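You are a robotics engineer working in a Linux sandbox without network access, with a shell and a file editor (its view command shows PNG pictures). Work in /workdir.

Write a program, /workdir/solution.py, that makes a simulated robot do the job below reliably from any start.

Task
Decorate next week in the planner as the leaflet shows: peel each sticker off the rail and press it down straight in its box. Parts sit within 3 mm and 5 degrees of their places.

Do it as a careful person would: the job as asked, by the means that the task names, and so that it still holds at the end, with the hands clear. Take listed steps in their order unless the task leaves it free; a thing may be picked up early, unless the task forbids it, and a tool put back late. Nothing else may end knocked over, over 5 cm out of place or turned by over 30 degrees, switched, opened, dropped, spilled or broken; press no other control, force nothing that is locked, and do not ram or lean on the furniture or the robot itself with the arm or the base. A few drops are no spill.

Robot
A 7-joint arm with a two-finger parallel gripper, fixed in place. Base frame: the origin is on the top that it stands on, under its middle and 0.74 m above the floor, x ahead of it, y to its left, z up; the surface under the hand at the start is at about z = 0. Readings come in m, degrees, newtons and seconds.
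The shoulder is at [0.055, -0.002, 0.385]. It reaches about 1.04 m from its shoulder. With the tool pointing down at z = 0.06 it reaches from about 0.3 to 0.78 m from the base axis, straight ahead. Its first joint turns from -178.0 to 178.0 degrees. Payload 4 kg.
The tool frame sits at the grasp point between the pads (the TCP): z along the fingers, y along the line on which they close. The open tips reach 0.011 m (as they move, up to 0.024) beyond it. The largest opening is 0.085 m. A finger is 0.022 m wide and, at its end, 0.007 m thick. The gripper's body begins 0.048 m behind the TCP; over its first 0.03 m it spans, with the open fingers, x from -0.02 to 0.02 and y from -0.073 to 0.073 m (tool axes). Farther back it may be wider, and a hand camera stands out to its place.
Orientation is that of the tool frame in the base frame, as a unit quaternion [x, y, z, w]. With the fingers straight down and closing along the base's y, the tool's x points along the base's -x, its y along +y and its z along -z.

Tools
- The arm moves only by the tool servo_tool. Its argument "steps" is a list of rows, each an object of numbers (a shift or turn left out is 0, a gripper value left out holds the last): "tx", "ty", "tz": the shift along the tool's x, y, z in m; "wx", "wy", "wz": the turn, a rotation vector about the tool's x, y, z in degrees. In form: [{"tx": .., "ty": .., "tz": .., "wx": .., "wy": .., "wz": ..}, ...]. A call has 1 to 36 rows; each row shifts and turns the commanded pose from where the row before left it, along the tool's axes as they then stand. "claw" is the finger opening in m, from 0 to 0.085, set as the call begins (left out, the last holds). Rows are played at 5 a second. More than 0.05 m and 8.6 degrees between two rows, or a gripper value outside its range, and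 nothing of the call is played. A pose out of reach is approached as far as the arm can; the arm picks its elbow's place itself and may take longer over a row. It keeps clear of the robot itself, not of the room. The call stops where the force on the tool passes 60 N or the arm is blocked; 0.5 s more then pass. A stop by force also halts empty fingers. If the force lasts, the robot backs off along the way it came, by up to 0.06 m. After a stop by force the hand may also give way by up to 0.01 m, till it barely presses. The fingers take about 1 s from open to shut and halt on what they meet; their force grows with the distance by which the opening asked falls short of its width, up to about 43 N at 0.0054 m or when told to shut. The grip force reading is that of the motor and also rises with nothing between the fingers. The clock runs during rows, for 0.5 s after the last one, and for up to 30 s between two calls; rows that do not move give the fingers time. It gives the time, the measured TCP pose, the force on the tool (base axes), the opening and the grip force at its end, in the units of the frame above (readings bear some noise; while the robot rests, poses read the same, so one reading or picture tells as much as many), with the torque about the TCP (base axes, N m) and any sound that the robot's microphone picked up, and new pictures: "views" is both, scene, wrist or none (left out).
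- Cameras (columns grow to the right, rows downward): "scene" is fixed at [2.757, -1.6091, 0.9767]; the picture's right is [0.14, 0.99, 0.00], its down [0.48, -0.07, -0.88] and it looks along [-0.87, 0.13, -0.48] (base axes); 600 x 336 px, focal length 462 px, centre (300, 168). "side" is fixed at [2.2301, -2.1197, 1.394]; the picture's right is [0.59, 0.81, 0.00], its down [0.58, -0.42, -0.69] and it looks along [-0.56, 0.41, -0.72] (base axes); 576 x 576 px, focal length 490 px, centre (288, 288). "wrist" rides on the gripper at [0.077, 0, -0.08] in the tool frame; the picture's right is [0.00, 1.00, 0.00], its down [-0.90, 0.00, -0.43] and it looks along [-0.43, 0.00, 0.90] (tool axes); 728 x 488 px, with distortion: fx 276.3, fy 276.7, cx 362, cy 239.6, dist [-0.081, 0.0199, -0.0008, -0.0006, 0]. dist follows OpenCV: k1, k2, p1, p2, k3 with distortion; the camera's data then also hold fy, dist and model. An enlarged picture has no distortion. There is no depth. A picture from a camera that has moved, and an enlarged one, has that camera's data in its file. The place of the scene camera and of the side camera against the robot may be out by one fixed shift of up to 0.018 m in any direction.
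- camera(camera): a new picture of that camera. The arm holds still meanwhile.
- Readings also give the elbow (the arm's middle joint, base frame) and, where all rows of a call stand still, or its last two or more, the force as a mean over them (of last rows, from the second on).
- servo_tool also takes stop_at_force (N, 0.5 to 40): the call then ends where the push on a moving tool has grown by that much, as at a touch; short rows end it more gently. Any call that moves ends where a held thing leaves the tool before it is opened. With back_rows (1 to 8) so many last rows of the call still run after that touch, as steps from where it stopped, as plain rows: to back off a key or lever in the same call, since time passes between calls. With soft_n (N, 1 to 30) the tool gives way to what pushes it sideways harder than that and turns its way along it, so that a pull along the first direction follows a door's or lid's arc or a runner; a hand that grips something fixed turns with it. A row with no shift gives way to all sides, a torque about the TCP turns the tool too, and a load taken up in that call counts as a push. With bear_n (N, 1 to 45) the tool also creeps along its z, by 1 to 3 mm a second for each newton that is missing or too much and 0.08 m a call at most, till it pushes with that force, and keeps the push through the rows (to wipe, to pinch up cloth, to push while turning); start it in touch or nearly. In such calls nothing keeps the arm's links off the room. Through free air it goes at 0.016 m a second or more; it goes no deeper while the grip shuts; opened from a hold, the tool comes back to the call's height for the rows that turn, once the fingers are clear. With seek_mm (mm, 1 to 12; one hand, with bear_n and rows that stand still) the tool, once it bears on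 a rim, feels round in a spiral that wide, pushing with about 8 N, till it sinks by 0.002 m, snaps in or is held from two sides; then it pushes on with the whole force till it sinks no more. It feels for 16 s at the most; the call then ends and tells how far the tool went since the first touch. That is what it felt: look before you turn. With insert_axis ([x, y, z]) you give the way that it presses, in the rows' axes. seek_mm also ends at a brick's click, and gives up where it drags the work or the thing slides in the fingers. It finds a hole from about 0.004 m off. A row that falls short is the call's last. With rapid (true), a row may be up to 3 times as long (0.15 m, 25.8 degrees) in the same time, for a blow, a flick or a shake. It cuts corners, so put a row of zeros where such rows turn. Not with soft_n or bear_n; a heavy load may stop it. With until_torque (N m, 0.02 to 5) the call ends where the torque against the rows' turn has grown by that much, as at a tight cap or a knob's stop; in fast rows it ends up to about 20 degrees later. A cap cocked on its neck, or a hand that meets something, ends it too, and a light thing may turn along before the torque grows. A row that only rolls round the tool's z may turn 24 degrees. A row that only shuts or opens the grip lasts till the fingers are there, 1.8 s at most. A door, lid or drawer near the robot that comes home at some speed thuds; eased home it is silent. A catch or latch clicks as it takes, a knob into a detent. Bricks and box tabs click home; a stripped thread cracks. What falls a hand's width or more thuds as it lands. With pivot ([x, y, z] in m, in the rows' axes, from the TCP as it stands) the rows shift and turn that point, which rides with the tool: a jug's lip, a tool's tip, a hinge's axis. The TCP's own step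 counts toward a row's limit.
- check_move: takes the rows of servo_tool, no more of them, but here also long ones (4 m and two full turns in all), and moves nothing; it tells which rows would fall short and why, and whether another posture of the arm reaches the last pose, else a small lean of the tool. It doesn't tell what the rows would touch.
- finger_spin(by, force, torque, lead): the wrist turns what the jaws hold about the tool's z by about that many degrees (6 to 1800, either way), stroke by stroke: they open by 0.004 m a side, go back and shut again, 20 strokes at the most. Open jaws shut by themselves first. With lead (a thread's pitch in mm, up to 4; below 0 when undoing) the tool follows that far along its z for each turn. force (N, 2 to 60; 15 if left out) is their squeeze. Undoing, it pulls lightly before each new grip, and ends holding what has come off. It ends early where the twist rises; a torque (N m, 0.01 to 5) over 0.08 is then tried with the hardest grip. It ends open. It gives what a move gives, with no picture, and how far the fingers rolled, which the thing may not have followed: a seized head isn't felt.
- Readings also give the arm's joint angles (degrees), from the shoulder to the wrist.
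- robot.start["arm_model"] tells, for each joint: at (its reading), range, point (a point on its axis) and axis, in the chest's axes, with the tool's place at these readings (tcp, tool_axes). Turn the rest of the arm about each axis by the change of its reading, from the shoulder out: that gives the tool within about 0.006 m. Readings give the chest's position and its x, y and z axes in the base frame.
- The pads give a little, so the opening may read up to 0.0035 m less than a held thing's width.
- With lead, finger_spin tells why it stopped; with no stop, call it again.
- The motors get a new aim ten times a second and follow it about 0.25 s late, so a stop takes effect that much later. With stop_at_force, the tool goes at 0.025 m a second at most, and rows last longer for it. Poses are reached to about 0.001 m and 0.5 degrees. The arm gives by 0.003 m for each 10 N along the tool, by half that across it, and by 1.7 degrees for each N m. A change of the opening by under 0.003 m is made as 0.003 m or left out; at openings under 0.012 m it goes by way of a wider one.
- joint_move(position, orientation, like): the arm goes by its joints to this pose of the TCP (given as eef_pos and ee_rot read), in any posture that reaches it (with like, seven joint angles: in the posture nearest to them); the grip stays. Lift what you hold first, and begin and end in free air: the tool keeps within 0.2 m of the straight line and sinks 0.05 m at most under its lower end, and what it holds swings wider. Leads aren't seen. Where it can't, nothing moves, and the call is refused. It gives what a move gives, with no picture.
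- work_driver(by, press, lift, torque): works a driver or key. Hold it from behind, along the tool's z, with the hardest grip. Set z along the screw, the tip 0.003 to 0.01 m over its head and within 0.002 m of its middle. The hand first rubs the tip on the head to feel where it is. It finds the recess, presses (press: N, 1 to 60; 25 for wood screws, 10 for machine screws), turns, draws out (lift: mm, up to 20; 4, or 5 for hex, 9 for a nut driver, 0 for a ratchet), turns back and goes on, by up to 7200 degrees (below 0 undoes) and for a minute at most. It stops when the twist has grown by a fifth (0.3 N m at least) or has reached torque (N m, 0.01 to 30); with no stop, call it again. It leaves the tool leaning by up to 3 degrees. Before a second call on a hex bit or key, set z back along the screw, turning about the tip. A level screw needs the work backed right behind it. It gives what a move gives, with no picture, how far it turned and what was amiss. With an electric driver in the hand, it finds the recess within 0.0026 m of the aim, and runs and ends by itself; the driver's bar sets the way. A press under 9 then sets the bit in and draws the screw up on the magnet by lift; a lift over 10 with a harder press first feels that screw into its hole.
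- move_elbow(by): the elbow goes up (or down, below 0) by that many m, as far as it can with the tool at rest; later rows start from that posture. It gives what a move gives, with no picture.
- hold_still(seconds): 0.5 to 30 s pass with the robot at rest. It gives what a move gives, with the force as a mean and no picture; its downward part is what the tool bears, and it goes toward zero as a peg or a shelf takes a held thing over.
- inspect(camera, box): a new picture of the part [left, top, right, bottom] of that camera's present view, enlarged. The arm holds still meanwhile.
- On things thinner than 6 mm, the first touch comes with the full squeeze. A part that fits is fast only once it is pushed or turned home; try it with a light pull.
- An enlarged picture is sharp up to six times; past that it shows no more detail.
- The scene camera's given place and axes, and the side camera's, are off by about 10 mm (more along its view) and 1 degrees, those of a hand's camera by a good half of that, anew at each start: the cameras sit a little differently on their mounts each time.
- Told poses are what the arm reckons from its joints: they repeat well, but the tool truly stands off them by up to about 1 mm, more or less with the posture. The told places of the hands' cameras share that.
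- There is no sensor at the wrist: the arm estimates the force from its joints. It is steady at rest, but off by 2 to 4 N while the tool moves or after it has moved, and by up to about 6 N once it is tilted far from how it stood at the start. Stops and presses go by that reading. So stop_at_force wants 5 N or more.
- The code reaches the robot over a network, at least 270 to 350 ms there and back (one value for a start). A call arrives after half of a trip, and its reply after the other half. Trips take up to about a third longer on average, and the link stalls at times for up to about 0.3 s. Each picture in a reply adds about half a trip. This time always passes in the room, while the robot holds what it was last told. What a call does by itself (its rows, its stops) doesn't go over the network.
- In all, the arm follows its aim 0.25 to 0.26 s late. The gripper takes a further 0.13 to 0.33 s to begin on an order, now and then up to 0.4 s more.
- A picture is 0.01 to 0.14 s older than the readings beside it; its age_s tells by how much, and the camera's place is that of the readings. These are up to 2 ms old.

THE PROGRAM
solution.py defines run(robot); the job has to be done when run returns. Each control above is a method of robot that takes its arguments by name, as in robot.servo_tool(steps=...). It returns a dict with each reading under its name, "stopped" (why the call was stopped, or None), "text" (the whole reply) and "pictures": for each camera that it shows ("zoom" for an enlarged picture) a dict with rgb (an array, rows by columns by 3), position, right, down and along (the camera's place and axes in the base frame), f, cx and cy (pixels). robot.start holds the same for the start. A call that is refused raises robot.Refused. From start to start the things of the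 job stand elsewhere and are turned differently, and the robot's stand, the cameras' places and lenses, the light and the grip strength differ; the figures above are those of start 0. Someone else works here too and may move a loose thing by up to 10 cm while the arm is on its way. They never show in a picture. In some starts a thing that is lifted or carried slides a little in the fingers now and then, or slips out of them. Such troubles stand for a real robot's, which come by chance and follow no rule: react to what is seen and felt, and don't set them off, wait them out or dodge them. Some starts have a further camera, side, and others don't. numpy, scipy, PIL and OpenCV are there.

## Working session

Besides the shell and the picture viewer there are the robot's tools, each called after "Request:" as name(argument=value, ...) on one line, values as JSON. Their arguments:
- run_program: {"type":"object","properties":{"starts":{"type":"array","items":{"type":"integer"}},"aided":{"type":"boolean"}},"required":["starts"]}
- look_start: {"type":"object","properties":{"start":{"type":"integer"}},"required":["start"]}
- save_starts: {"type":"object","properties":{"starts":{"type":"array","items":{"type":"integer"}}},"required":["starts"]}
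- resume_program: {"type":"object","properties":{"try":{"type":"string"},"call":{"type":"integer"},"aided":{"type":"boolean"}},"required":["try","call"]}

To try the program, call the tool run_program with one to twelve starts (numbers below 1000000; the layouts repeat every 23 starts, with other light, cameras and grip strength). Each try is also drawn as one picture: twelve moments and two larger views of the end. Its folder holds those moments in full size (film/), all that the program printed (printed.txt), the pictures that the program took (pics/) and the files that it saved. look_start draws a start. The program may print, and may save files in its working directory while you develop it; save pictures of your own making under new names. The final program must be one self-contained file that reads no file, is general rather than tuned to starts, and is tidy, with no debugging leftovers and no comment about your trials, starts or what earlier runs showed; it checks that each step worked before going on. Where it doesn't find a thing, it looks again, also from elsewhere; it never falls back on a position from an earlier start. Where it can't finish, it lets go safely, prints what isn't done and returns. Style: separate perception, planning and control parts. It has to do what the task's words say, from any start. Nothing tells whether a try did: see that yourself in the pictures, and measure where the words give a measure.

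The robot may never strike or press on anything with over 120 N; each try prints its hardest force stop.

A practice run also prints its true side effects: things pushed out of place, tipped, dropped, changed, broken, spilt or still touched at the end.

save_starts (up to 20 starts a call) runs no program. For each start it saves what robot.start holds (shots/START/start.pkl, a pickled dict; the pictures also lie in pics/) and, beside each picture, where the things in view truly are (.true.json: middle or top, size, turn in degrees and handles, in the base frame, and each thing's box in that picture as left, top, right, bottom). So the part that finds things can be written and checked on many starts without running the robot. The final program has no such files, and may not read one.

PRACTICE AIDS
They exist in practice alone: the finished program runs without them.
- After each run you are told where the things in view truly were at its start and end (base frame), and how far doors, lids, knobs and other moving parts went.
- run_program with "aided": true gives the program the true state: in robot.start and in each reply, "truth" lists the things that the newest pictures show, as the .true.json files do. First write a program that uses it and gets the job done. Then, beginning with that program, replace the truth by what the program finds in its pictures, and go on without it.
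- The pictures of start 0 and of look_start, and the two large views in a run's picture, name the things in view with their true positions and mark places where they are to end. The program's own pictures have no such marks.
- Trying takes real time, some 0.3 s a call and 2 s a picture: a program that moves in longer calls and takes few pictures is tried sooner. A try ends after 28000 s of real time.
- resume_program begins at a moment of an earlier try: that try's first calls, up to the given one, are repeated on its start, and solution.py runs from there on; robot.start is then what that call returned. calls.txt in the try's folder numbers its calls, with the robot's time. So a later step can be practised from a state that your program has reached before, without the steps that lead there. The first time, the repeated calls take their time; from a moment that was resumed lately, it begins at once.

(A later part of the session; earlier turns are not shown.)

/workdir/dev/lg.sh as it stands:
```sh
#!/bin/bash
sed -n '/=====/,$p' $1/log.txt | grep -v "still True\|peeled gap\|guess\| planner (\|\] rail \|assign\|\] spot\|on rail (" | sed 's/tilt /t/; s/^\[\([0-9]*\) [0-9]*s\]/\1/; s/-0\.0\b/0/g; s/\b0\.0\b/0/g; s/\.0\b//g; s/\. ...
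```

View /workdir/pics/a.png

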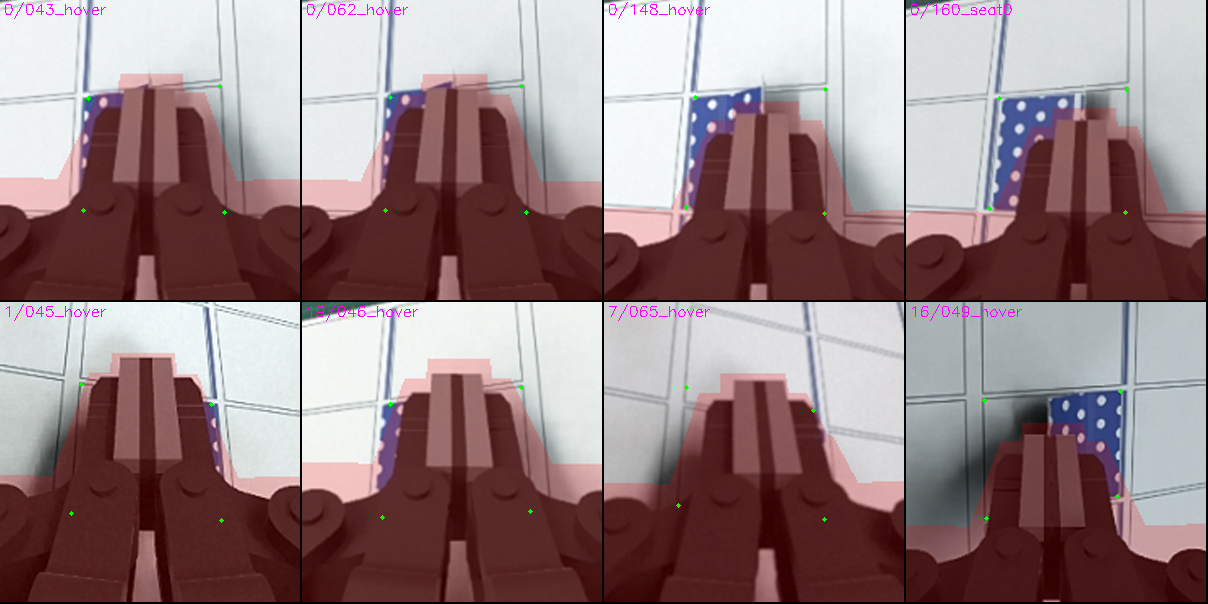

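```bash
cd /workdir; for s in 2 5 18; do echo "-- $s"; dev/lg.sh runs/028_start$s | grep -v "REFUSED" | sed 's/ pg [^l]*lag/ L/; s/ T([^)]*)//' | awk '/hover/{if(h)next; h=1} !/hover/{h=0} {print}' | cut -c1-100 | head -42; done; grep -h -B1 -A3 "TROUBLE" runs/028_start7/log.txt | cut -c1-150 | head -24;  grep -h "read\|assign\|still" runs/028_start7/log.txt | cut -c1-150
```

```text
-- 2
50 ===== blue real 157
50 plan 0/-18 side -1 55/68 [ 55 39 0 140 111 -39 65]
71 hover 0.87 (1 3.7 0 0.4) t19 z21 L 0 
79 seat0 0.86 (-0.5 0.3 0 -1.2) t0 z15 L 5.1 
81 seat5 0.83 (-0.5 0.3 0 -1.2) t0 z14 L 0 
83 seat13 0.81 (-0.2 1 0 0) t8 z12 L 0 
85 TROUBLE the arm does not reach a pose
90 lies 0.94 (-0.7 0.2 0 -0.8) t0 z1 L 0.5
99 lies 0.94 (-0.7 0.2 0 -0.8) t0 z0 L 0.3
99 presses 1.6/5.1/7 -0.4/7.3/13 -0.4/7.3/13 -0.4/7.3/13 -0.4/7.3/14 -0.6/7.1/14 -0.5/7.2/14
99 ===== yellow real 431
99 plan 0/-21 side -1 35/68 [ 40 55 0 125 -59 58 -105]
116 hover 0.85 (0.4 2.3 0 0.4) t28 z24 L 0.1 
120 seat0 0.86 (0.5 0.5 0 0) t0 z15 L 3.4 
122 seat4 0.84 (0.5 1 0 -0.4) t1 z14 L 0 
124 seat13 0.79 (0.5 1 0 -0.4) t9 z13 L 0.1 
129 lies 0.95 (0 0.8 0 -0.8) t1 z1 L 0.4
138 lies 0.95 (0.2 0.7 0 -0.4) t0 z0 L 1.3
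138 presses -0.1/3.4/8 -0.6/7.1/19 -0.7/7/18 -0.7/7/18 -0.4/7.3/20 -0.6/7.1/20 -0.6/7.1/20
138 ===== green real 921
138 plan 0/0 side 1 35/68 [ 38 54 0 118 -78 57 79]
155 hover 0.89 (-1.3 0.5 0 -0.8) t30 z25 L 0 
159 seat0 0.89 (0 0.2 0 0.4) t0 z15 L 3.3 
161 seat5 0.87 (0 0.2 0 0) t0 z14 L 0 
163 seat13 0.81 (-0.2 1 0 -0.4) t18 z13 L 0 
168 lies 0.92 (0.2 0.5 0 0) t0 z0 L 0.4
177 lies 0.92 (0.2 0.5 0 0) t0 z0 L 0.3
177 presses -0.2/3.3/7 -0.4/7.3/18 -0.4/7.3/18 -0.5/7.2/17 -0.3/7.4/16 -0.5/7.2/17 -0.7/7/17
177 ===== black real 1125
177 plan 0/0 side 1 35/68 [ 39 56 0 105 -72 59 68]
194 hover 0.92 (-0.8 1.5 0 -0.4) t30 z25 L 0.3 
204 seat0 0.91 (-0.3 1 0 0.4) t0 z15 L 3.2 
206 seat5 0.89 (-0.3 1 0 0) t0 z13 L 0 
208 seat13 0.86 (0 1 0 0.8) t0 z11 L 1.6 
215 lies 0.94 (-0.3 0.2 0 0.4) t0 z0 L -0.4
224 lies 0.94 (-0.3 0.2 0 0.4) t0 z0 L 0.5
224 presses -0.3/3.2/7 -0.5/7.2/14 -0.5/7.2/14 -0.5/7.2/14 -0.5/7.2/14 -0.5/7.2/15 -0.5/7.2/15
224 TROUBLE time cap
226 end real 1383
-- 5
63 ===== yellow real 178
63 plan 0/0 side 1 35/68 [-68 60 0 89 -19 84 79]
81 hover 0.93 (-1 0 0 0) t31 z26 L 0.4 
87 seat0 0.92 (-0.3 0.7 0 0.4) t0 z15 L 3.2 
89 seat5 0.90 (-0.3 0.7 0 0.4) t0 z13 L 0 
91 seat13 0.87 (-0.5 1 0 -0.4) t0 z10 L 1.5 
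96 lies 0.96 (-0.3 0.8 0 0) t0 z0 L 0
105 lies 0.96 (-0.2 0.7 0 0) t0 z0 L -0.1
105 presses -0.3/3.2/6 -1/6.7/16 -1/6.7/16 -1.2/6.5/16 -0.9/6.8/15 -1.1/6.6/16 -0.9/6.8/16
105 ===== green real 390
105 plan 0/0 side 1 35/68 [-53 67 0 68 -29 93 65]
122 hover 0.87 (-0.2 0.7 0 0) t31 z26 L 0.4 
126 seat0 0.88 (0 0.8 0 0) t0 z15 L 3.3 
128 seat5 0.86 (0 0.8 0 0) t0 z14 L 0 
130 seat13 0.83 (0 0.8 0 0) t0 z11 L 0.5 
135 lies 0.92 (0 0.5 0 0) t0 z0 L 0.1
144 lies 0.92 (0 0.5 0 0) t0 z0 L 0.7
144 presses -0.2/3.3/5 -1/6.7/16 -0.8/6.9/13 -1/6.7/13 -0.9/6.8/13 -0.9/6.8/14 -0.7/7/14
144 ===== black real 600
144 plan 0/8 side 1 35/68 [-52 68 0 65 -37 91 63]
161 hover 0.91 (-0.7 2 0 0) t30 z26 L 0.4 
165 seat0 0.89 (0.3 0.5 0 -0.4) t0 z15 L 3.7 
167 seat5 0.87 (0.3 0.5 0 0.4) t0 z14 L 0 
169 seat13 0.82 (0.2 0.5 0 0) t7 z13 L 0.1 
172 TROUBLE the arm does not reach a pose
177 lies 0.94 (0 0 0 -0.4) t0 z0 L 0
186 lies 0.94 (0 0 0 -0.4) t0 z0 L 0.5
186 presses 0.2/3.7/7 -1.1/6.6/13 -0.8/6.9/12 -0.9/6.8/13 -0.8/6.9/13 -0.8/6.9/13 -0.8/6.9/13
186 ===== blue real 825
186 plan 0/30 side 1 35/68 [-54 65 0 80 -57 76 76]
205 hover 0.85 (0.1 1.7 0 -1.2) t0 z59 L 0.3 
215 seat0 0.84 (1.3 -0.7 0 1.2) t0 z59 L 3 
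217 seat5 0.82 (1.3 -0.7 0 1.2) t0 z59 L 0 
219 seat13 0.75 (1.6 -0.9 0 2) t0 z59 L 0.2 
223 hover 0.84 (1.2 0 0 1.2) t0 z59 L -2.9 
235 seat1 0.87 (1 1 0 0.8) t0 z59 L 4.2 
237 seat5 0.85 (0.2 -2.7 0 0.8) t0 z59 L 0 
240 TROUBLE the arm does not reach a pose
243 TROUBLE the arm does not reach a pose
249 plan 0/30 side 1 35/68 [-50 64 0 56 -42 62 65]
256 hover 0.88 (3.2 2.5 0 0) t0 z59 L -0.4 
262 seat0 0.86 (1 -1 0 1.2) t0 z59 L 4.5 
-- 18
49 ===== blue real 140
49 plan 0/-21 side -1 55/68 [ 55 40 1 138 116 -41 61]
70 hover 0.89 (0 4.2 0 0.8) t15 z20 L -0.5 
80 seat1 0.87 (0.3 0.2 0 -1.2) t0 z17 L 6.5 
82 seat5 0.83 (0.3 0.2 0 -1.2) t2 z13 L 0 
84 seat13 0.75 (0.3 0.5 0 -1.2) t17 z12 L 0 
86 TROUBLE the arm does not reach a pose
91 lies 0.94 (0 0 0 -1.2) t0 z0 L -0.3
100 lies 0.94 (0.2 0 0 -1.2) t0 z0 L 0.2
100 presses 3/6.5/13 0.1/7.8/15 0.2/7.9/13 0.4/8.1/15 0.2/7.9/13 0.2/7.9/14 0.3/8/13
100 ===== yellow real 410
100 plan 0/-25 side -1 35/68 [ 41 56 0 122 -56 60 -108]
117 hover 0.84 (0.2 2 0 1.6) t29 z25 L 0.5 
121 seat0 0.86 (-0.2 0 0 -2) t0 z15 L 3.6 
123 seat5 0.84 (-0.2 0.5 0 -2) t1 z14 L 0 
125 seat13 0.79 (-0.5 0.3 0 -2.8) t10 z13 L 0 
129 hover 0.85 (-0.8 -0.3 0 -0.8) t26 z24 L -2.1 
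134 seat0 0.86 (0 0 0 -1.6) t0 z15 L 2 
136 seat4 0.85 (-0.2 2 0 -1.2) t6 z15 L 0 
139 TROUBLE the arm does not reach a pose
142 TROUBLE the arm does not reach a pose
148 plan 0/-25 side -1 35/68 [ 44 47 0 97 -21 65 -159]
155 hover 0.81 (-0.3 -1.7 0 2) t35 z29 L 0.3 
160 seat0 0.87 (0 1.5 0 -1.2) t0 z15 L 1.9 
162 seat5 0.84 (-0.3 1.5 0 -2) t4 z15 L 0 
164 seat13 0.76 (0 1.8 0 -0.8) t25 z18 L 0.3 
167 TROUBLE the arm does not reach a pose
170 TROUBLE the arm does not reach a pose
176 plan 0/-25 side -1 35/68 [ 44 47 0 97 -21 65 -159]
183 hover 0.81 (-0.1 -3 0 1.2) t37 z30 L 0.1 
188 seat0 0.86 (0.3 1.5 0 -0.8) t1 z16 L 1.9 
190 seat5 0.83 (0.5 1.5 0 -0.4) t4 z15 L 0 
192 seat13 0.75 (0.7 2 0 1.2) t25 z18 L 0.3 
195 TROUBLE the arm does not reach a pose
198 TROUBLE the arm does not reach a pose
204 plan 0/-25 side -1 35/68 [ 44 47 0 97 -21 65 -159]
211 hover 0.80 (0.4 -3 0 1.6) t37 z30 L 0.1 
219 seat0 0.87 (-0.3 2.3 0 -2) t1 z15 L 3.8 
223 hover 0.82 (-0.3 1.5 0 -1.6) t35 z28 L -0.5 
229 seat0 0.86 (-0.5 1.3 0 -1.2) t0 z15 L 3.6 
231 seat5 0.83 (-0.5 1.5 0 -0.8) t4 z15 L 0 
233 seat13 0.75 (-0.3 1.7 0 0.4) t25 z18 L 0.3 
[65 150s] hover 0.25 None T(8.2 7.0 11.3 | 0.3) t22 z23 pg (-7.9 0.0 0.2 | 0.0) 0.72 lag 0.0 
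[65 150s] TROUBLE it is not seen in its box
[72 174s] guess 0.94 (526.7 395.5 20.0 | 0.0)
[72 174s]  planner (531.4 402.3 21.2 | 179.8) 137
[72 174s] spot (531.4 402.3 21.2 | 179.8) true (530.0 402.0 20.0 | 180.0)
--
[82 194s] track None 0.73
[82 194s] TROUBLE the planner is not where it was
[88 208s] REFUSED joint_move it found no way there; nothing moved
[92 217s] guess 0.96 (530.7 396.1 20.0 | 0.0)
[92 217s]  planner (531.7 402.6 21.3 | 179.8) 131
--
[102 237s] track None 0.73
[102 237s] TROUBLE the planner is not where it was
[108 252s] REFUSED joint_move it found no way there; nothing moved
[112 260s] guess 0.96 (530.6 396.0 20.0 | 0.0)
[112 260s]  planner (531.4 402.4 21.4 | 179.9) 104
--
[122 280s] track None 0.72
[122 280s] TROUBLE the planner is not where it was
[125 290s] TROUBLE the sticker for SAT row 3 stays in the fingers
[127 294s] end real 655
[20 46s] read 9
[22 53s] assign ['blue', 'yellow', 'purple', 'green', 'black', 'pink', 'red'] left ['TUE row 1', 'MON-TUE strip']
[24 58s] assign ['blue', 'yellow', 'purple', 'green', 'black', None, 'red', 'orange', 'pink', 'brown'] left []
[30 71s] read 9
[32 78s] assign ['blue', 'yellow', 'purple', 'green', 'black', 'pink', 'red'] left ['TUE row 1', 'MON-TUE strip']
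[34 83s] assign ['blue', 'yellow', 'purple', 'green', 'black', None, 'red', 'orange', 'pink', 'brown'] left []
[40 96s] read 9
[42 102s] assign ['blue', 'yellow', 'purple', 'green', 'black', 'pink', 'red'] left ['TUE row 1', 'MON-TUE strip']
[44 107s] assign ['blue', 'yellow', 'purple', 'green', 'black', None, 'red', 'orange', 'pink', 'brown'] left []
[54 129s] still True -1.00
[56 132s] still True 0.77
```

```bash
cd /workdir; ls; wc -l src/*.py; cat src/a_head.py src/b_things.py
```

```text
__pycache__
dev
pics
runs
shots
solution.py
src
start0
tab.py
tmp
   95 src/a_head.py
   78 src/b_things.py
   65 src/c_view.py
  223 src/d_search.py
  234 src/e_find.py
  164 src/f_arm.py
  213 src/g_plan.py
  125 src/h_hand.py
  330 src/i_job.py
 1527 total
"""Decorate the planner as the leaflet shows.

The file has four parts: geometry and what is known of the things, perception (pictures to places),
planning (places to tool poses) and control (moves, checks and the job itself).
All lengths are in metres, all angles in degrees unless a name says otherwise.
"""
import itertools
from dataclasses import dataclass

import cv2
import numpy as np
from scipy.optimize import least_squares, linear_sum_assignment
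from scipy.spatial.transform import Rotation


# ======================================================================================================
# Geometry
# ======================================================================================================

def frame(rotation, origin=(0.0, 0.0, 0.0)):
    pose = np.eye(4)
    pose[:3, :3] = rotation
    pose[:3, 3] = origin
    return pose


def shift(x=0.0, y=0.0, z=0.0):
    return frame(np.eye(3), (x, y, z))


def turn(axis, degrees):
    i, j = {"x": (1, 2), "y": (2, 0), "z": (0, 1)}[axis]
    cos, sin = np.cos(np.radians(degrees)), np.sin(np.radians(degrees))
    pose = np.eye(4)
    pose[i, i], pose[i, j], pose[j, i], pose[j, j] = cos, -sin, sin, cos
    return pose


def level(x, y, z, yaw):
    return shift(x, y, z) @ turn("z", yaw)


def nudge(values):
    """A frame from a shift and a rotation vector (radians)."""
    return frame(Rotation.from_rotvec(values[3:6]).as_matrix(), values[:3])


def inverse(pose):
    return frame(pose[:3, :3].T, -pose[:3, :3].T @ pose[:3, 3])


def apply(pose, points):
    return np.asarray(points, float) @ pose[:3, :3].T + pose[:3, 3]


def yaw_of(pose):
    return float(np.degrees(np.arctan2(pose[1, 0], pose[0, 0])))


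def apart(a, b):
    """Distance and angle between two frames."""
    angle = Rotation.from_matrix(a[:3, :3].T @ b[:3, :3]).magnitude()
    return float(np.linalg.norm(a[:3, 3] - b[:3, 3])), float(np.degrees(angle))


def within(error, bounds):
    """Whether a small frame stays within a (distance, angle) of no change at all."""
    return bool(np.all(np.less(apart(np.eye(4), error), bounds)))


def flattened(pose, height):
    return level(*pose[:2, 3], height, yaw_of(pose))


def between(a, b, share):
    rotation = Rotation.from_matrix(a[:3, :3].T @ b[:3, :3]).as_rotvec() * share
    return frame(a[:3, :3] @ Rotation.from_rotvec(rotation).as_matrix(), a[:3, 3] + (b[:3, 3] - a[:3, 3]) * share)


def subdivide(start, goals, step, angle):
    """Poses along straight lines through the goals, at most a step and an angle apart."""
    poses = []
    for goal in goals:
        distance, rotation = apart(start, goal)
        count = max(1, int(np.ceil(max(distance / step, rotation / angle))))
        poses += [between(start, goal, (i + 1) / count) for i in range(count)]
        start = goal
    return poses


def plane_grid(half_x, half_y, pitch):
    """Points of the plane z = 0 around its origin, laid out as the pixels of an upright picture."""
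    columns, rows = round(half_x / pitch), round(half_y / pitch)
    x, y = np.meshgrid(np.arange(-columns, columns + 1) * pitch, np.arange(rows, -rows - 1, -1) * pitch)
    return np.stack([x, y, np.zeros_like(x)], -1)


# ======================================================================================================
# What is known of the things
# ======================================================================================================

# The planner's frame lies on the open pages, at the middle of the spiral, with y toward the headings.
PAGE_HEIGHT = 0.020
PAGES_HALF = (0.187, 0.113)
SPIRAL_HALF_WIDTH, SPIRAL_RISE = 0.016, 0.018
MAT_HALF_LENGTH = 0.36
COLUMNS = (-0.1645, -0.1240, -0.0835, -0.0430, 0.0430, 0.0835, 0.1240, 0.1645)
HEADINGS = ("NOTES", "MON", "TUE", "WED", "THU", "FRI", "SAT", "SUN")
ROWS = (0.0643, 0.0103, -0.0437)
STRIP_ROW = -0.0899
TALL, WIDE, SMALL = (0.038, 0.048), (0.078, 0.032), (0.038, 0.032)

# The rail's frame lies on its top, at the middle of its front edge. The planner lies loose before it.
RAIL_FROM_PLANNER = shift(0.0, 0.160, 0.059)
RAIL_HALF_LENGTH, RAIL_DEPTH = 0.345, 0.04

# The leaflet's frame lies on its face, at the middle of the pictured planner.
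LEAFLET_LEAN, LEAFLET_MIDDLE_HEIGHT, LEAFLET_SCALE = 60.0, 0.128, 1.037
LEAFLET_BEHIND_RAIL = 0.22

# The fingers' shut ends lie this far beyond the TCP.
TIP_REACH = 0.024
PAD_HALF_WIDTH = 0.011


@dataclass(frozen=True)
class Box:
    name: str
    x: float
    y: float
    size: tuple

    @property
    def place(self):
        return shift(self.x, self.y)

    @property
    def outline(self):
        """Half the width and height of the printed outline."""
        return self.size[0] / 2 + (0.00065 if self.size == WIDE else 0.0004), self.size[1] / 2 + 0.0003

    def covers(self, points, margin=0.0):
        return ((np.abs(points[..., 0] - self.x) < self.size[0] / 2 + margin)
                & (np.abs(points[..., 1] - self.y) < self.size[1] / 2 + margin))


@dataclass(eq=False)
class Sticker:
    size: tuple
    place: np.ndarray  # where it sits, in the rail's frame
    look: np.ndarray  # its face, with white paper as the measure of brightness
    box: Box = None


BOXES = [Box(f"{heading} row {row + 1}", x, y, TALL)
         for heading, x in zip(HEADINGS, COLUMNS) for row, y in enumerate(ROWS)]
BOXES += [Box(f"{HEADINGS[i]}-{HEADINGS[i + 1]} strip", (COLUMNS[i] + COLUMNS[i + 1]) / 2, STRIP_ROW, WIDE) for i in (1, 4, 6)]
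BOXES += [Box("WED strip", COLUMNS[3], STRIP_ROW, SMALL)]


def gripper_blocks(opening):
    """The gripper as convex blocks, each given by its corners in the tool frame."""
    g = opening / 2
    sections = [  # per block: (z, half size in x, inner y, outer y) at its two ends
        [(TIP_REACH, 0.011, g, g + 0.0068), (-0.014, 0.011, g, g + 0.0068)],
        [(0.020, 0.0075, g, g + 0.0125), (-0.022, 0.0135, g, g + 0.016)],
        [(-0.012, 0.0195, g, g + 0.012), (-0.070, 0.0195, 0.0, g / 3 + 0.022)],
        [(-0.018, 0.0135, g + 0.010, g + 0.031), (-0.066, 0.0135, 0.02, g / 2 + 0.064)],
        [(-0.066, 0.0135, 0.0, g / 3 + 0.064), (-0.077, 0.0135, 0.0, g / 3 + 0.063)],
        [(-0.077, 0.0195, 0.0, 0.058), (-0.095, 0.0195, 0.0, 0.04)],
    ]
    return [np.array([(sx * half, side * y, z) for z, half, inner, outer in ends for sx in (-1, 1) for y in (inner, outer)])
            for ends in sections for side in (-1, 1)]
```

```bash
cd /workdir; cat src/c_view.py src/d_search.py
```

```text
# ======================================================================================================
# Perception
# ======================================================================================================

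class Mount:
    """How the wrist camera truly sits against its told place."""

    def __init__(self):
        self.values = np.zeros(6)

    @property
    def error(self):
        return nudge(self.values)


class View:
    """A picture that can be read at points in space."""

    def __init__(self, picture, mount=None, tool=None, opening=0.0):
        self.rgb = np.asarray(picture["rgb"], np.float32)
        u, _, vt = np.linalg.svd(np.column_stack([picture["right"], picture["down"], picture["along"]]))
        self.told = frame(u @ vt, picture["position"])
        self.focal = np.array([picture["f"], picture.get("fy", picture["f"])], float)
        self.centre = np.array([picture["cx"], picture["cy"]], float)
        self.distortion = np.array(picture.get("dist", np.zeros(5)), float)
        self.mount = mount or Mount()
        self.tool = tool
        self.clear = self._clear_of_gripper(opening)

    @property
    def pose(self):
        return self.told @ self.mount.error

    def pixels(self, points):
        local = apply(inverse(self.pose), points)
        depth = np.maximum(local[..., 2], 1e-3)
        x, y = np.clip(local[..., 0] / depth, -4, 4), np.clip(local[..., 1] / depth, -4, 4)
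        k1, k2, p1, p2, k3 = self.distortion
        r2 = x * x + y * y
        gain = 1 + r2 * (k1 + r2 * (k2 + r2 * k3))
        bent = np.stack([x * gain + 2 * p1 * x * y + p2 * (r2 + 2 * x * x),
                         y * gain + p1 * (r2 + 2 * y * y) + 2 * p2 * x * y], -1)
        return np.where(local[..., 2:] > 1e-3, bent * self.focal + self.centre, -1e4)

    def read(self, points):
        """Colours at a 2D array of points, and whether the picture shows each point."""
        uv = self.pixels(points).astype(np.float32)
        return (cv2.remap(self.rgb, uv, None, cv2.INTER_LINEAR, borderMode=cv2.BORDER_REPLICATE),
                cv2.remap(self.clear, uv, None, cv2.INTER_NEAREST) > 0)

    def pixel_size(self, point):
        return float(np.linalg.norm(np.asarray(point) - self.pose[:3, 3]) / self.focal[0])

    def _clear_of_gripper(self, opening):
        hidden = np.zeros(self.rgb.shape[:2], np.uint8)
        if self.tool is not None:
            for block in gripper_blocks(opening):
                hull = cv2.convexHull(np.round(self.pixels(apply(self.tool, block))).astype(np.int32))
                cv2.fillConvexPoly(hidden, hull, 1)
            margin = 2 * round(self.focal[0] * (0.012 if self.mount.values.any() else 0.05)) + 1
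            hidden = cv2.dilate(hidden, np.ones((margin, margin), np.uint8))
        hidden[:2], hidden[-2:], hidden[:, :2], hidden[:, -2:] = 1, 1, 1, 1
        return 1 - hidden


def tone(rgb, pitch=None):
    """Log brightness and two log colour ratios: a change of light or colour cast only adds to them."""
    r, g, b = np.moveaxis(np.log(np.asarray(rgb, np.float32) + 12), -1, 0)
    return np.stack([(r + g + b) / 7.5, r - g, b - (r + g) / 2], -1)


def ink(rgb, pitch):
    """How much darker each pixel is than the paper around it, up to the darkness of a printed line."""
    grey = rgb.mean(-1)
    size = 2 * round(0.004 / pitch) + 1
    paper = cv2.morphologyEx(grey, cv2.MORPH_CLOSE, np.ones((size, size), np.uint8))
    return cv2.GaussianBlur(np.minimum(1 - grey / (paper + 1), 0.35), (0, 0), 1.0)[..., None]


def whiteness(rgb, pitch):
    return np.log(rgb.min(-1, keepdims=True) + 12)


class Pattern:
    """The expected look of a flat thing, to be searched for in a view."""

    HIDDEN = -1.0  # the score of a place of which the view shows too little

    def __init__(self, rgb, mask, pitch, describe):
        self.pitch, self.describe = pitch, describe
        self.features = describe(rgb.astype(np.float32), pitch)
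        self.mask = mask.astype(np.float32)
        self.half = (np.array(mask.shape[::-1]) - 1) / 2 * pitch

    def scores(self, rgb, shown, least_share):
        """Normalised correlation at every offset, over the pixels that the view shows."""
        def slide(a, b):
            return cv2.matchTemplate(a, b, cv2.TM_CCORR)

        shown = shown.astype(np.float32)
        count = np.maximum(slide(shown, self.mask), 1)
        product = power = own_power = 0
        for seen, own in zip(np.moveaxis(self.describe(rgb, self.pitch), -1, 0), np.moveaxis(self.features, -1, 0)):
            seen, own = seen - seen.mean(), own - own.mean()
            seen_sum, own_sum = slide(seen * shown, self.mask), slide(shown, own * self.mask)
            product = product + slide(seen * shown, own * self.mask) - seen_sum * own_sum / count
            power = power + slide(seen * seen * shown, self.mask) - seen_sum ** 2 / count
            own_power = own_power + slide(shown, own * own * self.mask) - own_sum ** 2 / count
        share = count / self.mask.sum()
        score = product / np.sqrt(np.maximum(power, 0.1 * own_power).clip(1e-6) * own_power.clip(1e-6))
        return np.where(share >= least_share, score * share ** 0.2, self.HIDDEN)

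    def find(self, view, planes, reach, least_share=0.5):
        """The best (score, frame) within a reach (x, y) of the origins of the given planes."""
        grid = plane_grid(self.half[0] + reach[0], self.half[1] + reach[1], self.pitch)
        best = (self.HIDDEN, planes[0])
        for plane in planes:
            scores = self.scores(*view.read(apply(plane, grid)), least_share)
            row, column = np.unravel_index(np.argmax(scores), scores.shape)
            if scores[row, column] > best[0]:
                x, y = column - (scores.shape[1] - 1) / 2, (scores.shape[0] - 1) / 2 - row
                best = (float(scores[row, column]), plane @ shift(x * self.pitch, y * self.pitch))
        return best


def turned(pose, yaws):
    return [pose @ turn("z", yaw) for yaw in yaws]


class Print:
    """The printed lines of the planner's pages."""

    PITCH, HALF = 0.0001, (0.2, 0.12)
    PAPER, LINE, BAND = (220, 220, 220), (105, 110, 120), (85, 100, 150)

    def __init__(self):
        columns, rows = (2 * round(half / self.PITCH) + 1 for half in self.HALF)
        sheet = np.full((rows, columns, 3), self.PAPER, np.uint8)
        for box in BOXES:
            w, h = box.outline
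            cv2.rectangle(sheet, self._pixel(box.x - w, box.y + h), self._pixel(box.x + w, box.y - h), self.LINE, 4)
            if box.size == TALL:
                cv2.rectangle(sheet, self._pixel(box.x - w, box.y + h + 0.0023),
                              self._pixel(box.x + w, box.y + h + 0.0007), self.BAND, -1)
        self.levels = [sheet]
        for _ in range(5):
            self.levels.append(cv2.pyrDown(self.levels[-1]))

    def _pixel(self, x, y):
        return round((x + self.HALF[0]) / self.PITCH), round((self.HALF[1] - y) / self.PITCH)

    def read(self, points, blur):
        """Colours at a 2D array of page points, as blurred as pixels of that size show them."""
        index = int(np.clip(round(np.log2(blur / self.PITCH)), 0, len(self.levels) - 1))
        uv = (points[..., :2] * (1, -1) + self.HALF) / (self.PITCH * 2 ** index)
        return cv2.remap(self.levels[index], uv.astype(np.float32), None, cv2.INTER_LINEAR,
                         borderMode=cv2.BORDER_REPLICATE).astype(np.float32)


PRINT = Print()


def on_pages(points):
    x, y = np.abs(points[..., 0]), np.abs(points[..., 1])
    return (x > SPIRAL_HALF_WIDTH) & (x < PAGES_HALF[0]) & (y < PAGES_HALF[1])


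def covered(points, boxes, margin):
    hidden = np.zeros(points.shape[:-1], bool)
    for box in boxes:
        hidden |= box.covers(points, margin)
    return hidden


def mat_pattern(pitch, half_length, filled=()):
    """White pages between two ends of a green mat, but for the boxes that hold a sticker."""
    grid = plane_grid(half_length, PAGES_HALF[1] - 0.01, pitch)
    rgb = np.where(on_pages(grid)[..., None], (200, 203, 206), (50, 85, 75))
    return Pattern(cv2.GaussianBlur(rgb.astype(np.float32), (0, 0), 0.8), ~covered(grid, filled, 0.005), pitch, tone)


def grid_pattern(filled, pitch=0.0015):
    """The boxes of the pages, but for those that hold a sticker."""
    grid = plane_grid(PAGES_HALF[0], PAGES_HALF[1], pitch)
    x, y = np.abs(grid[..., 0]), grid[..., 1]
    mask = (x > 0.022) & (x < 0.18) & (y > -0.108) & (y < 0.092)
    return Pattern(PRINT.read(grid, pitch), mask & ~covered(grid, filled, 0.003), pitch, ink)


@dataclass
class LineMarks:
    """Where a view shows printed lines: rays from the camera, and the lines that they should meet."""
    told: np.ndarray
    rays: np.ndarray
    points: np.ndarray
    normals: np.ndarray
    spread: np.ndarray

    def misses(self, page, mount_error):
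        camera = inverse(page) @ self.told @ mount_error
        directions = self.rays @ camera[:3, :3].T
        hits = camera[:3, 3] - directions * (camera[2, 3] / directions[:, 2])[:, None]
        return ((hits - self.points) * self.normals).sum(1)

    def both_ways(self):
        """How many marks there are on the scarcer of the two line directions."""
        upright = int((np.abs(self.normals[:, 0]) > 0.5).sum())
        return min(upright, len(self.normals) - upright)


def line_probes():
    """Middles and normals of short pieces of the boxes' left, right and upper lines."""
    probes = set()
    for box in BOXES:
        w, h = box.outline
        for side, share in itertools.product((-1, 1), (-0.45, 0.45)):
            x = np.clip(box.x + side * (w + 0.00085), 0.005 - PAGES_HALF[0], PAGES_HALF[0] - 0.005)
            probes.add((round(x, 5), round(box.y + share * h, 4), 1, 0))
        for x in np.arange(-w + 0.01, w, 0.0195):
            probes.add((round(box.x + x, 4), round(box.y + h, 4), 0, 1))
            if box.size != TALL:
                probes.add((round(box.x + x, 4), round(box.y - h, 4), 0, 1))
    probes = np.array(sorted(probes))
    zeros = np.zeros((len(probes), 1))
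    return np.hstack([probes[:, :2], zeros]), np.hstack([probes[:, 2:], zeros])


def mark_lines(view, page, filled, reach):
    """Find each printed line within a reach of where the page's frame puts it."""
    step, half_width = 0.0002, 18
    points, normals = line_probes()
    slack = round(reach / step)
    across = np.arange(-half_width - slack, half_width + slack + 1) * step
    tangents = normals[:, [1, 0, 2]]
    spots = (points[:, None, None] + normals[:, None, None] * across[None, None, :, None]
             + tangents[:, None, None] * np.linspace(-0.006, 0.006, 9)[None, :, None, None])
    flat = spots.reshape(-1, len(across), 3)
    colours, shown = view.read(apply(page, flat))
    shown = (shown & ~covered(flat, filled, 0.0003)).reshape(len(points), -1).all(1)
    profiles = np.log(colours.mean(-1) + 5).reshape(spots.shape[:3]).mean(1)
    slope = np.linspace(-1, 1, 2 * half_width + 1)
    slope /= np.linalg.norm(slope)

    def detrend(rows):
        rows = rows - rows.mean(-1, keepdims=True)
        return rows - (rows @ slope)[..., None] * slope

    kept, offsets, spread = [], [], []
    for i in np.flatnonzero(shown):
        pixel = view.pixel_size(apply(page, points[i]))
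        own = PRINT.read(spots[i, 4:5], pixel * 0.7).mean(-1)
        own = detrend(np.log(cv2.GaussianBlur(own, (0, 0), 0.4 * pixel / step)[0, slack:len(across) - slack] + 5))
        windows = detrend(np.lib.stride_tricks.sliding_window_view(profiles[i], len(own)))
        gains = windows @ own / (own @ own)
        scores = gains * np.linalg.norm(own) / (np.linalg.norm(windows, axis=1) + 1e-6)
        k = int(np.argmax(np.where((gains > 0.3) & (gains < 2.5), scores * np.minimum(gains, 1), -1)))
        if 0 < k < len(scores) - 1 and scores[k] > 0.8 and 0.3 < gains[k] < 2.5:
            kept.append(i)
            offsets.append((peak_of(gains, k) - slack) * step)
            spread.append(0.0001 + 0.15 * pixel)
    found = apply(inverse(view.pose) @ page, points[kept] + normals[kept] * np.array(offsets)[:, None])
    return LineMarks(view.told, found, points[kept], normals[kept], np.array(spread))


def peak_of(values, index):
    """The place, finer than one sample, of the peak at or beside an index."""
    index = int(np.clip(index - 1 + np.argmax(values[index - 1:index + 2]), 1, len(values) - 2))
    before, middle, after = values[index - 1:index + 2]
    return index + float(np.clip((after - before) / (2 * max(2 * middle - before - after, 1e-9)), -1, 1))


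def fit_page(view, page, filled, reaches=(0.004, 0.0015)):
    """The page's frame as this view shows it and the marks used, or (None, None) with too few lines."""
    marks = None
    for reach in reaches:
        marks = mark_lines(view, page, filled, reach)
        if marks.both_ways() < 2 or len(marks.rays) < 8:
            return None, None

        def misfit(values):
            misses = marks.misses(page @ nudge(values), view.mount.error) / marks.spread
            return np.r_[misses, values[2:5] / (0.001, 0.003, 0.003)]

        fit = least_squares(misfit, np.zeros(6), loss="soft_l1", x_scale=0.001)
        page = page @ nudge(fit.x)
    return (page, marks) if np.median(np.abs(fit.fun[:-3])) < 2 else (None, None)
```

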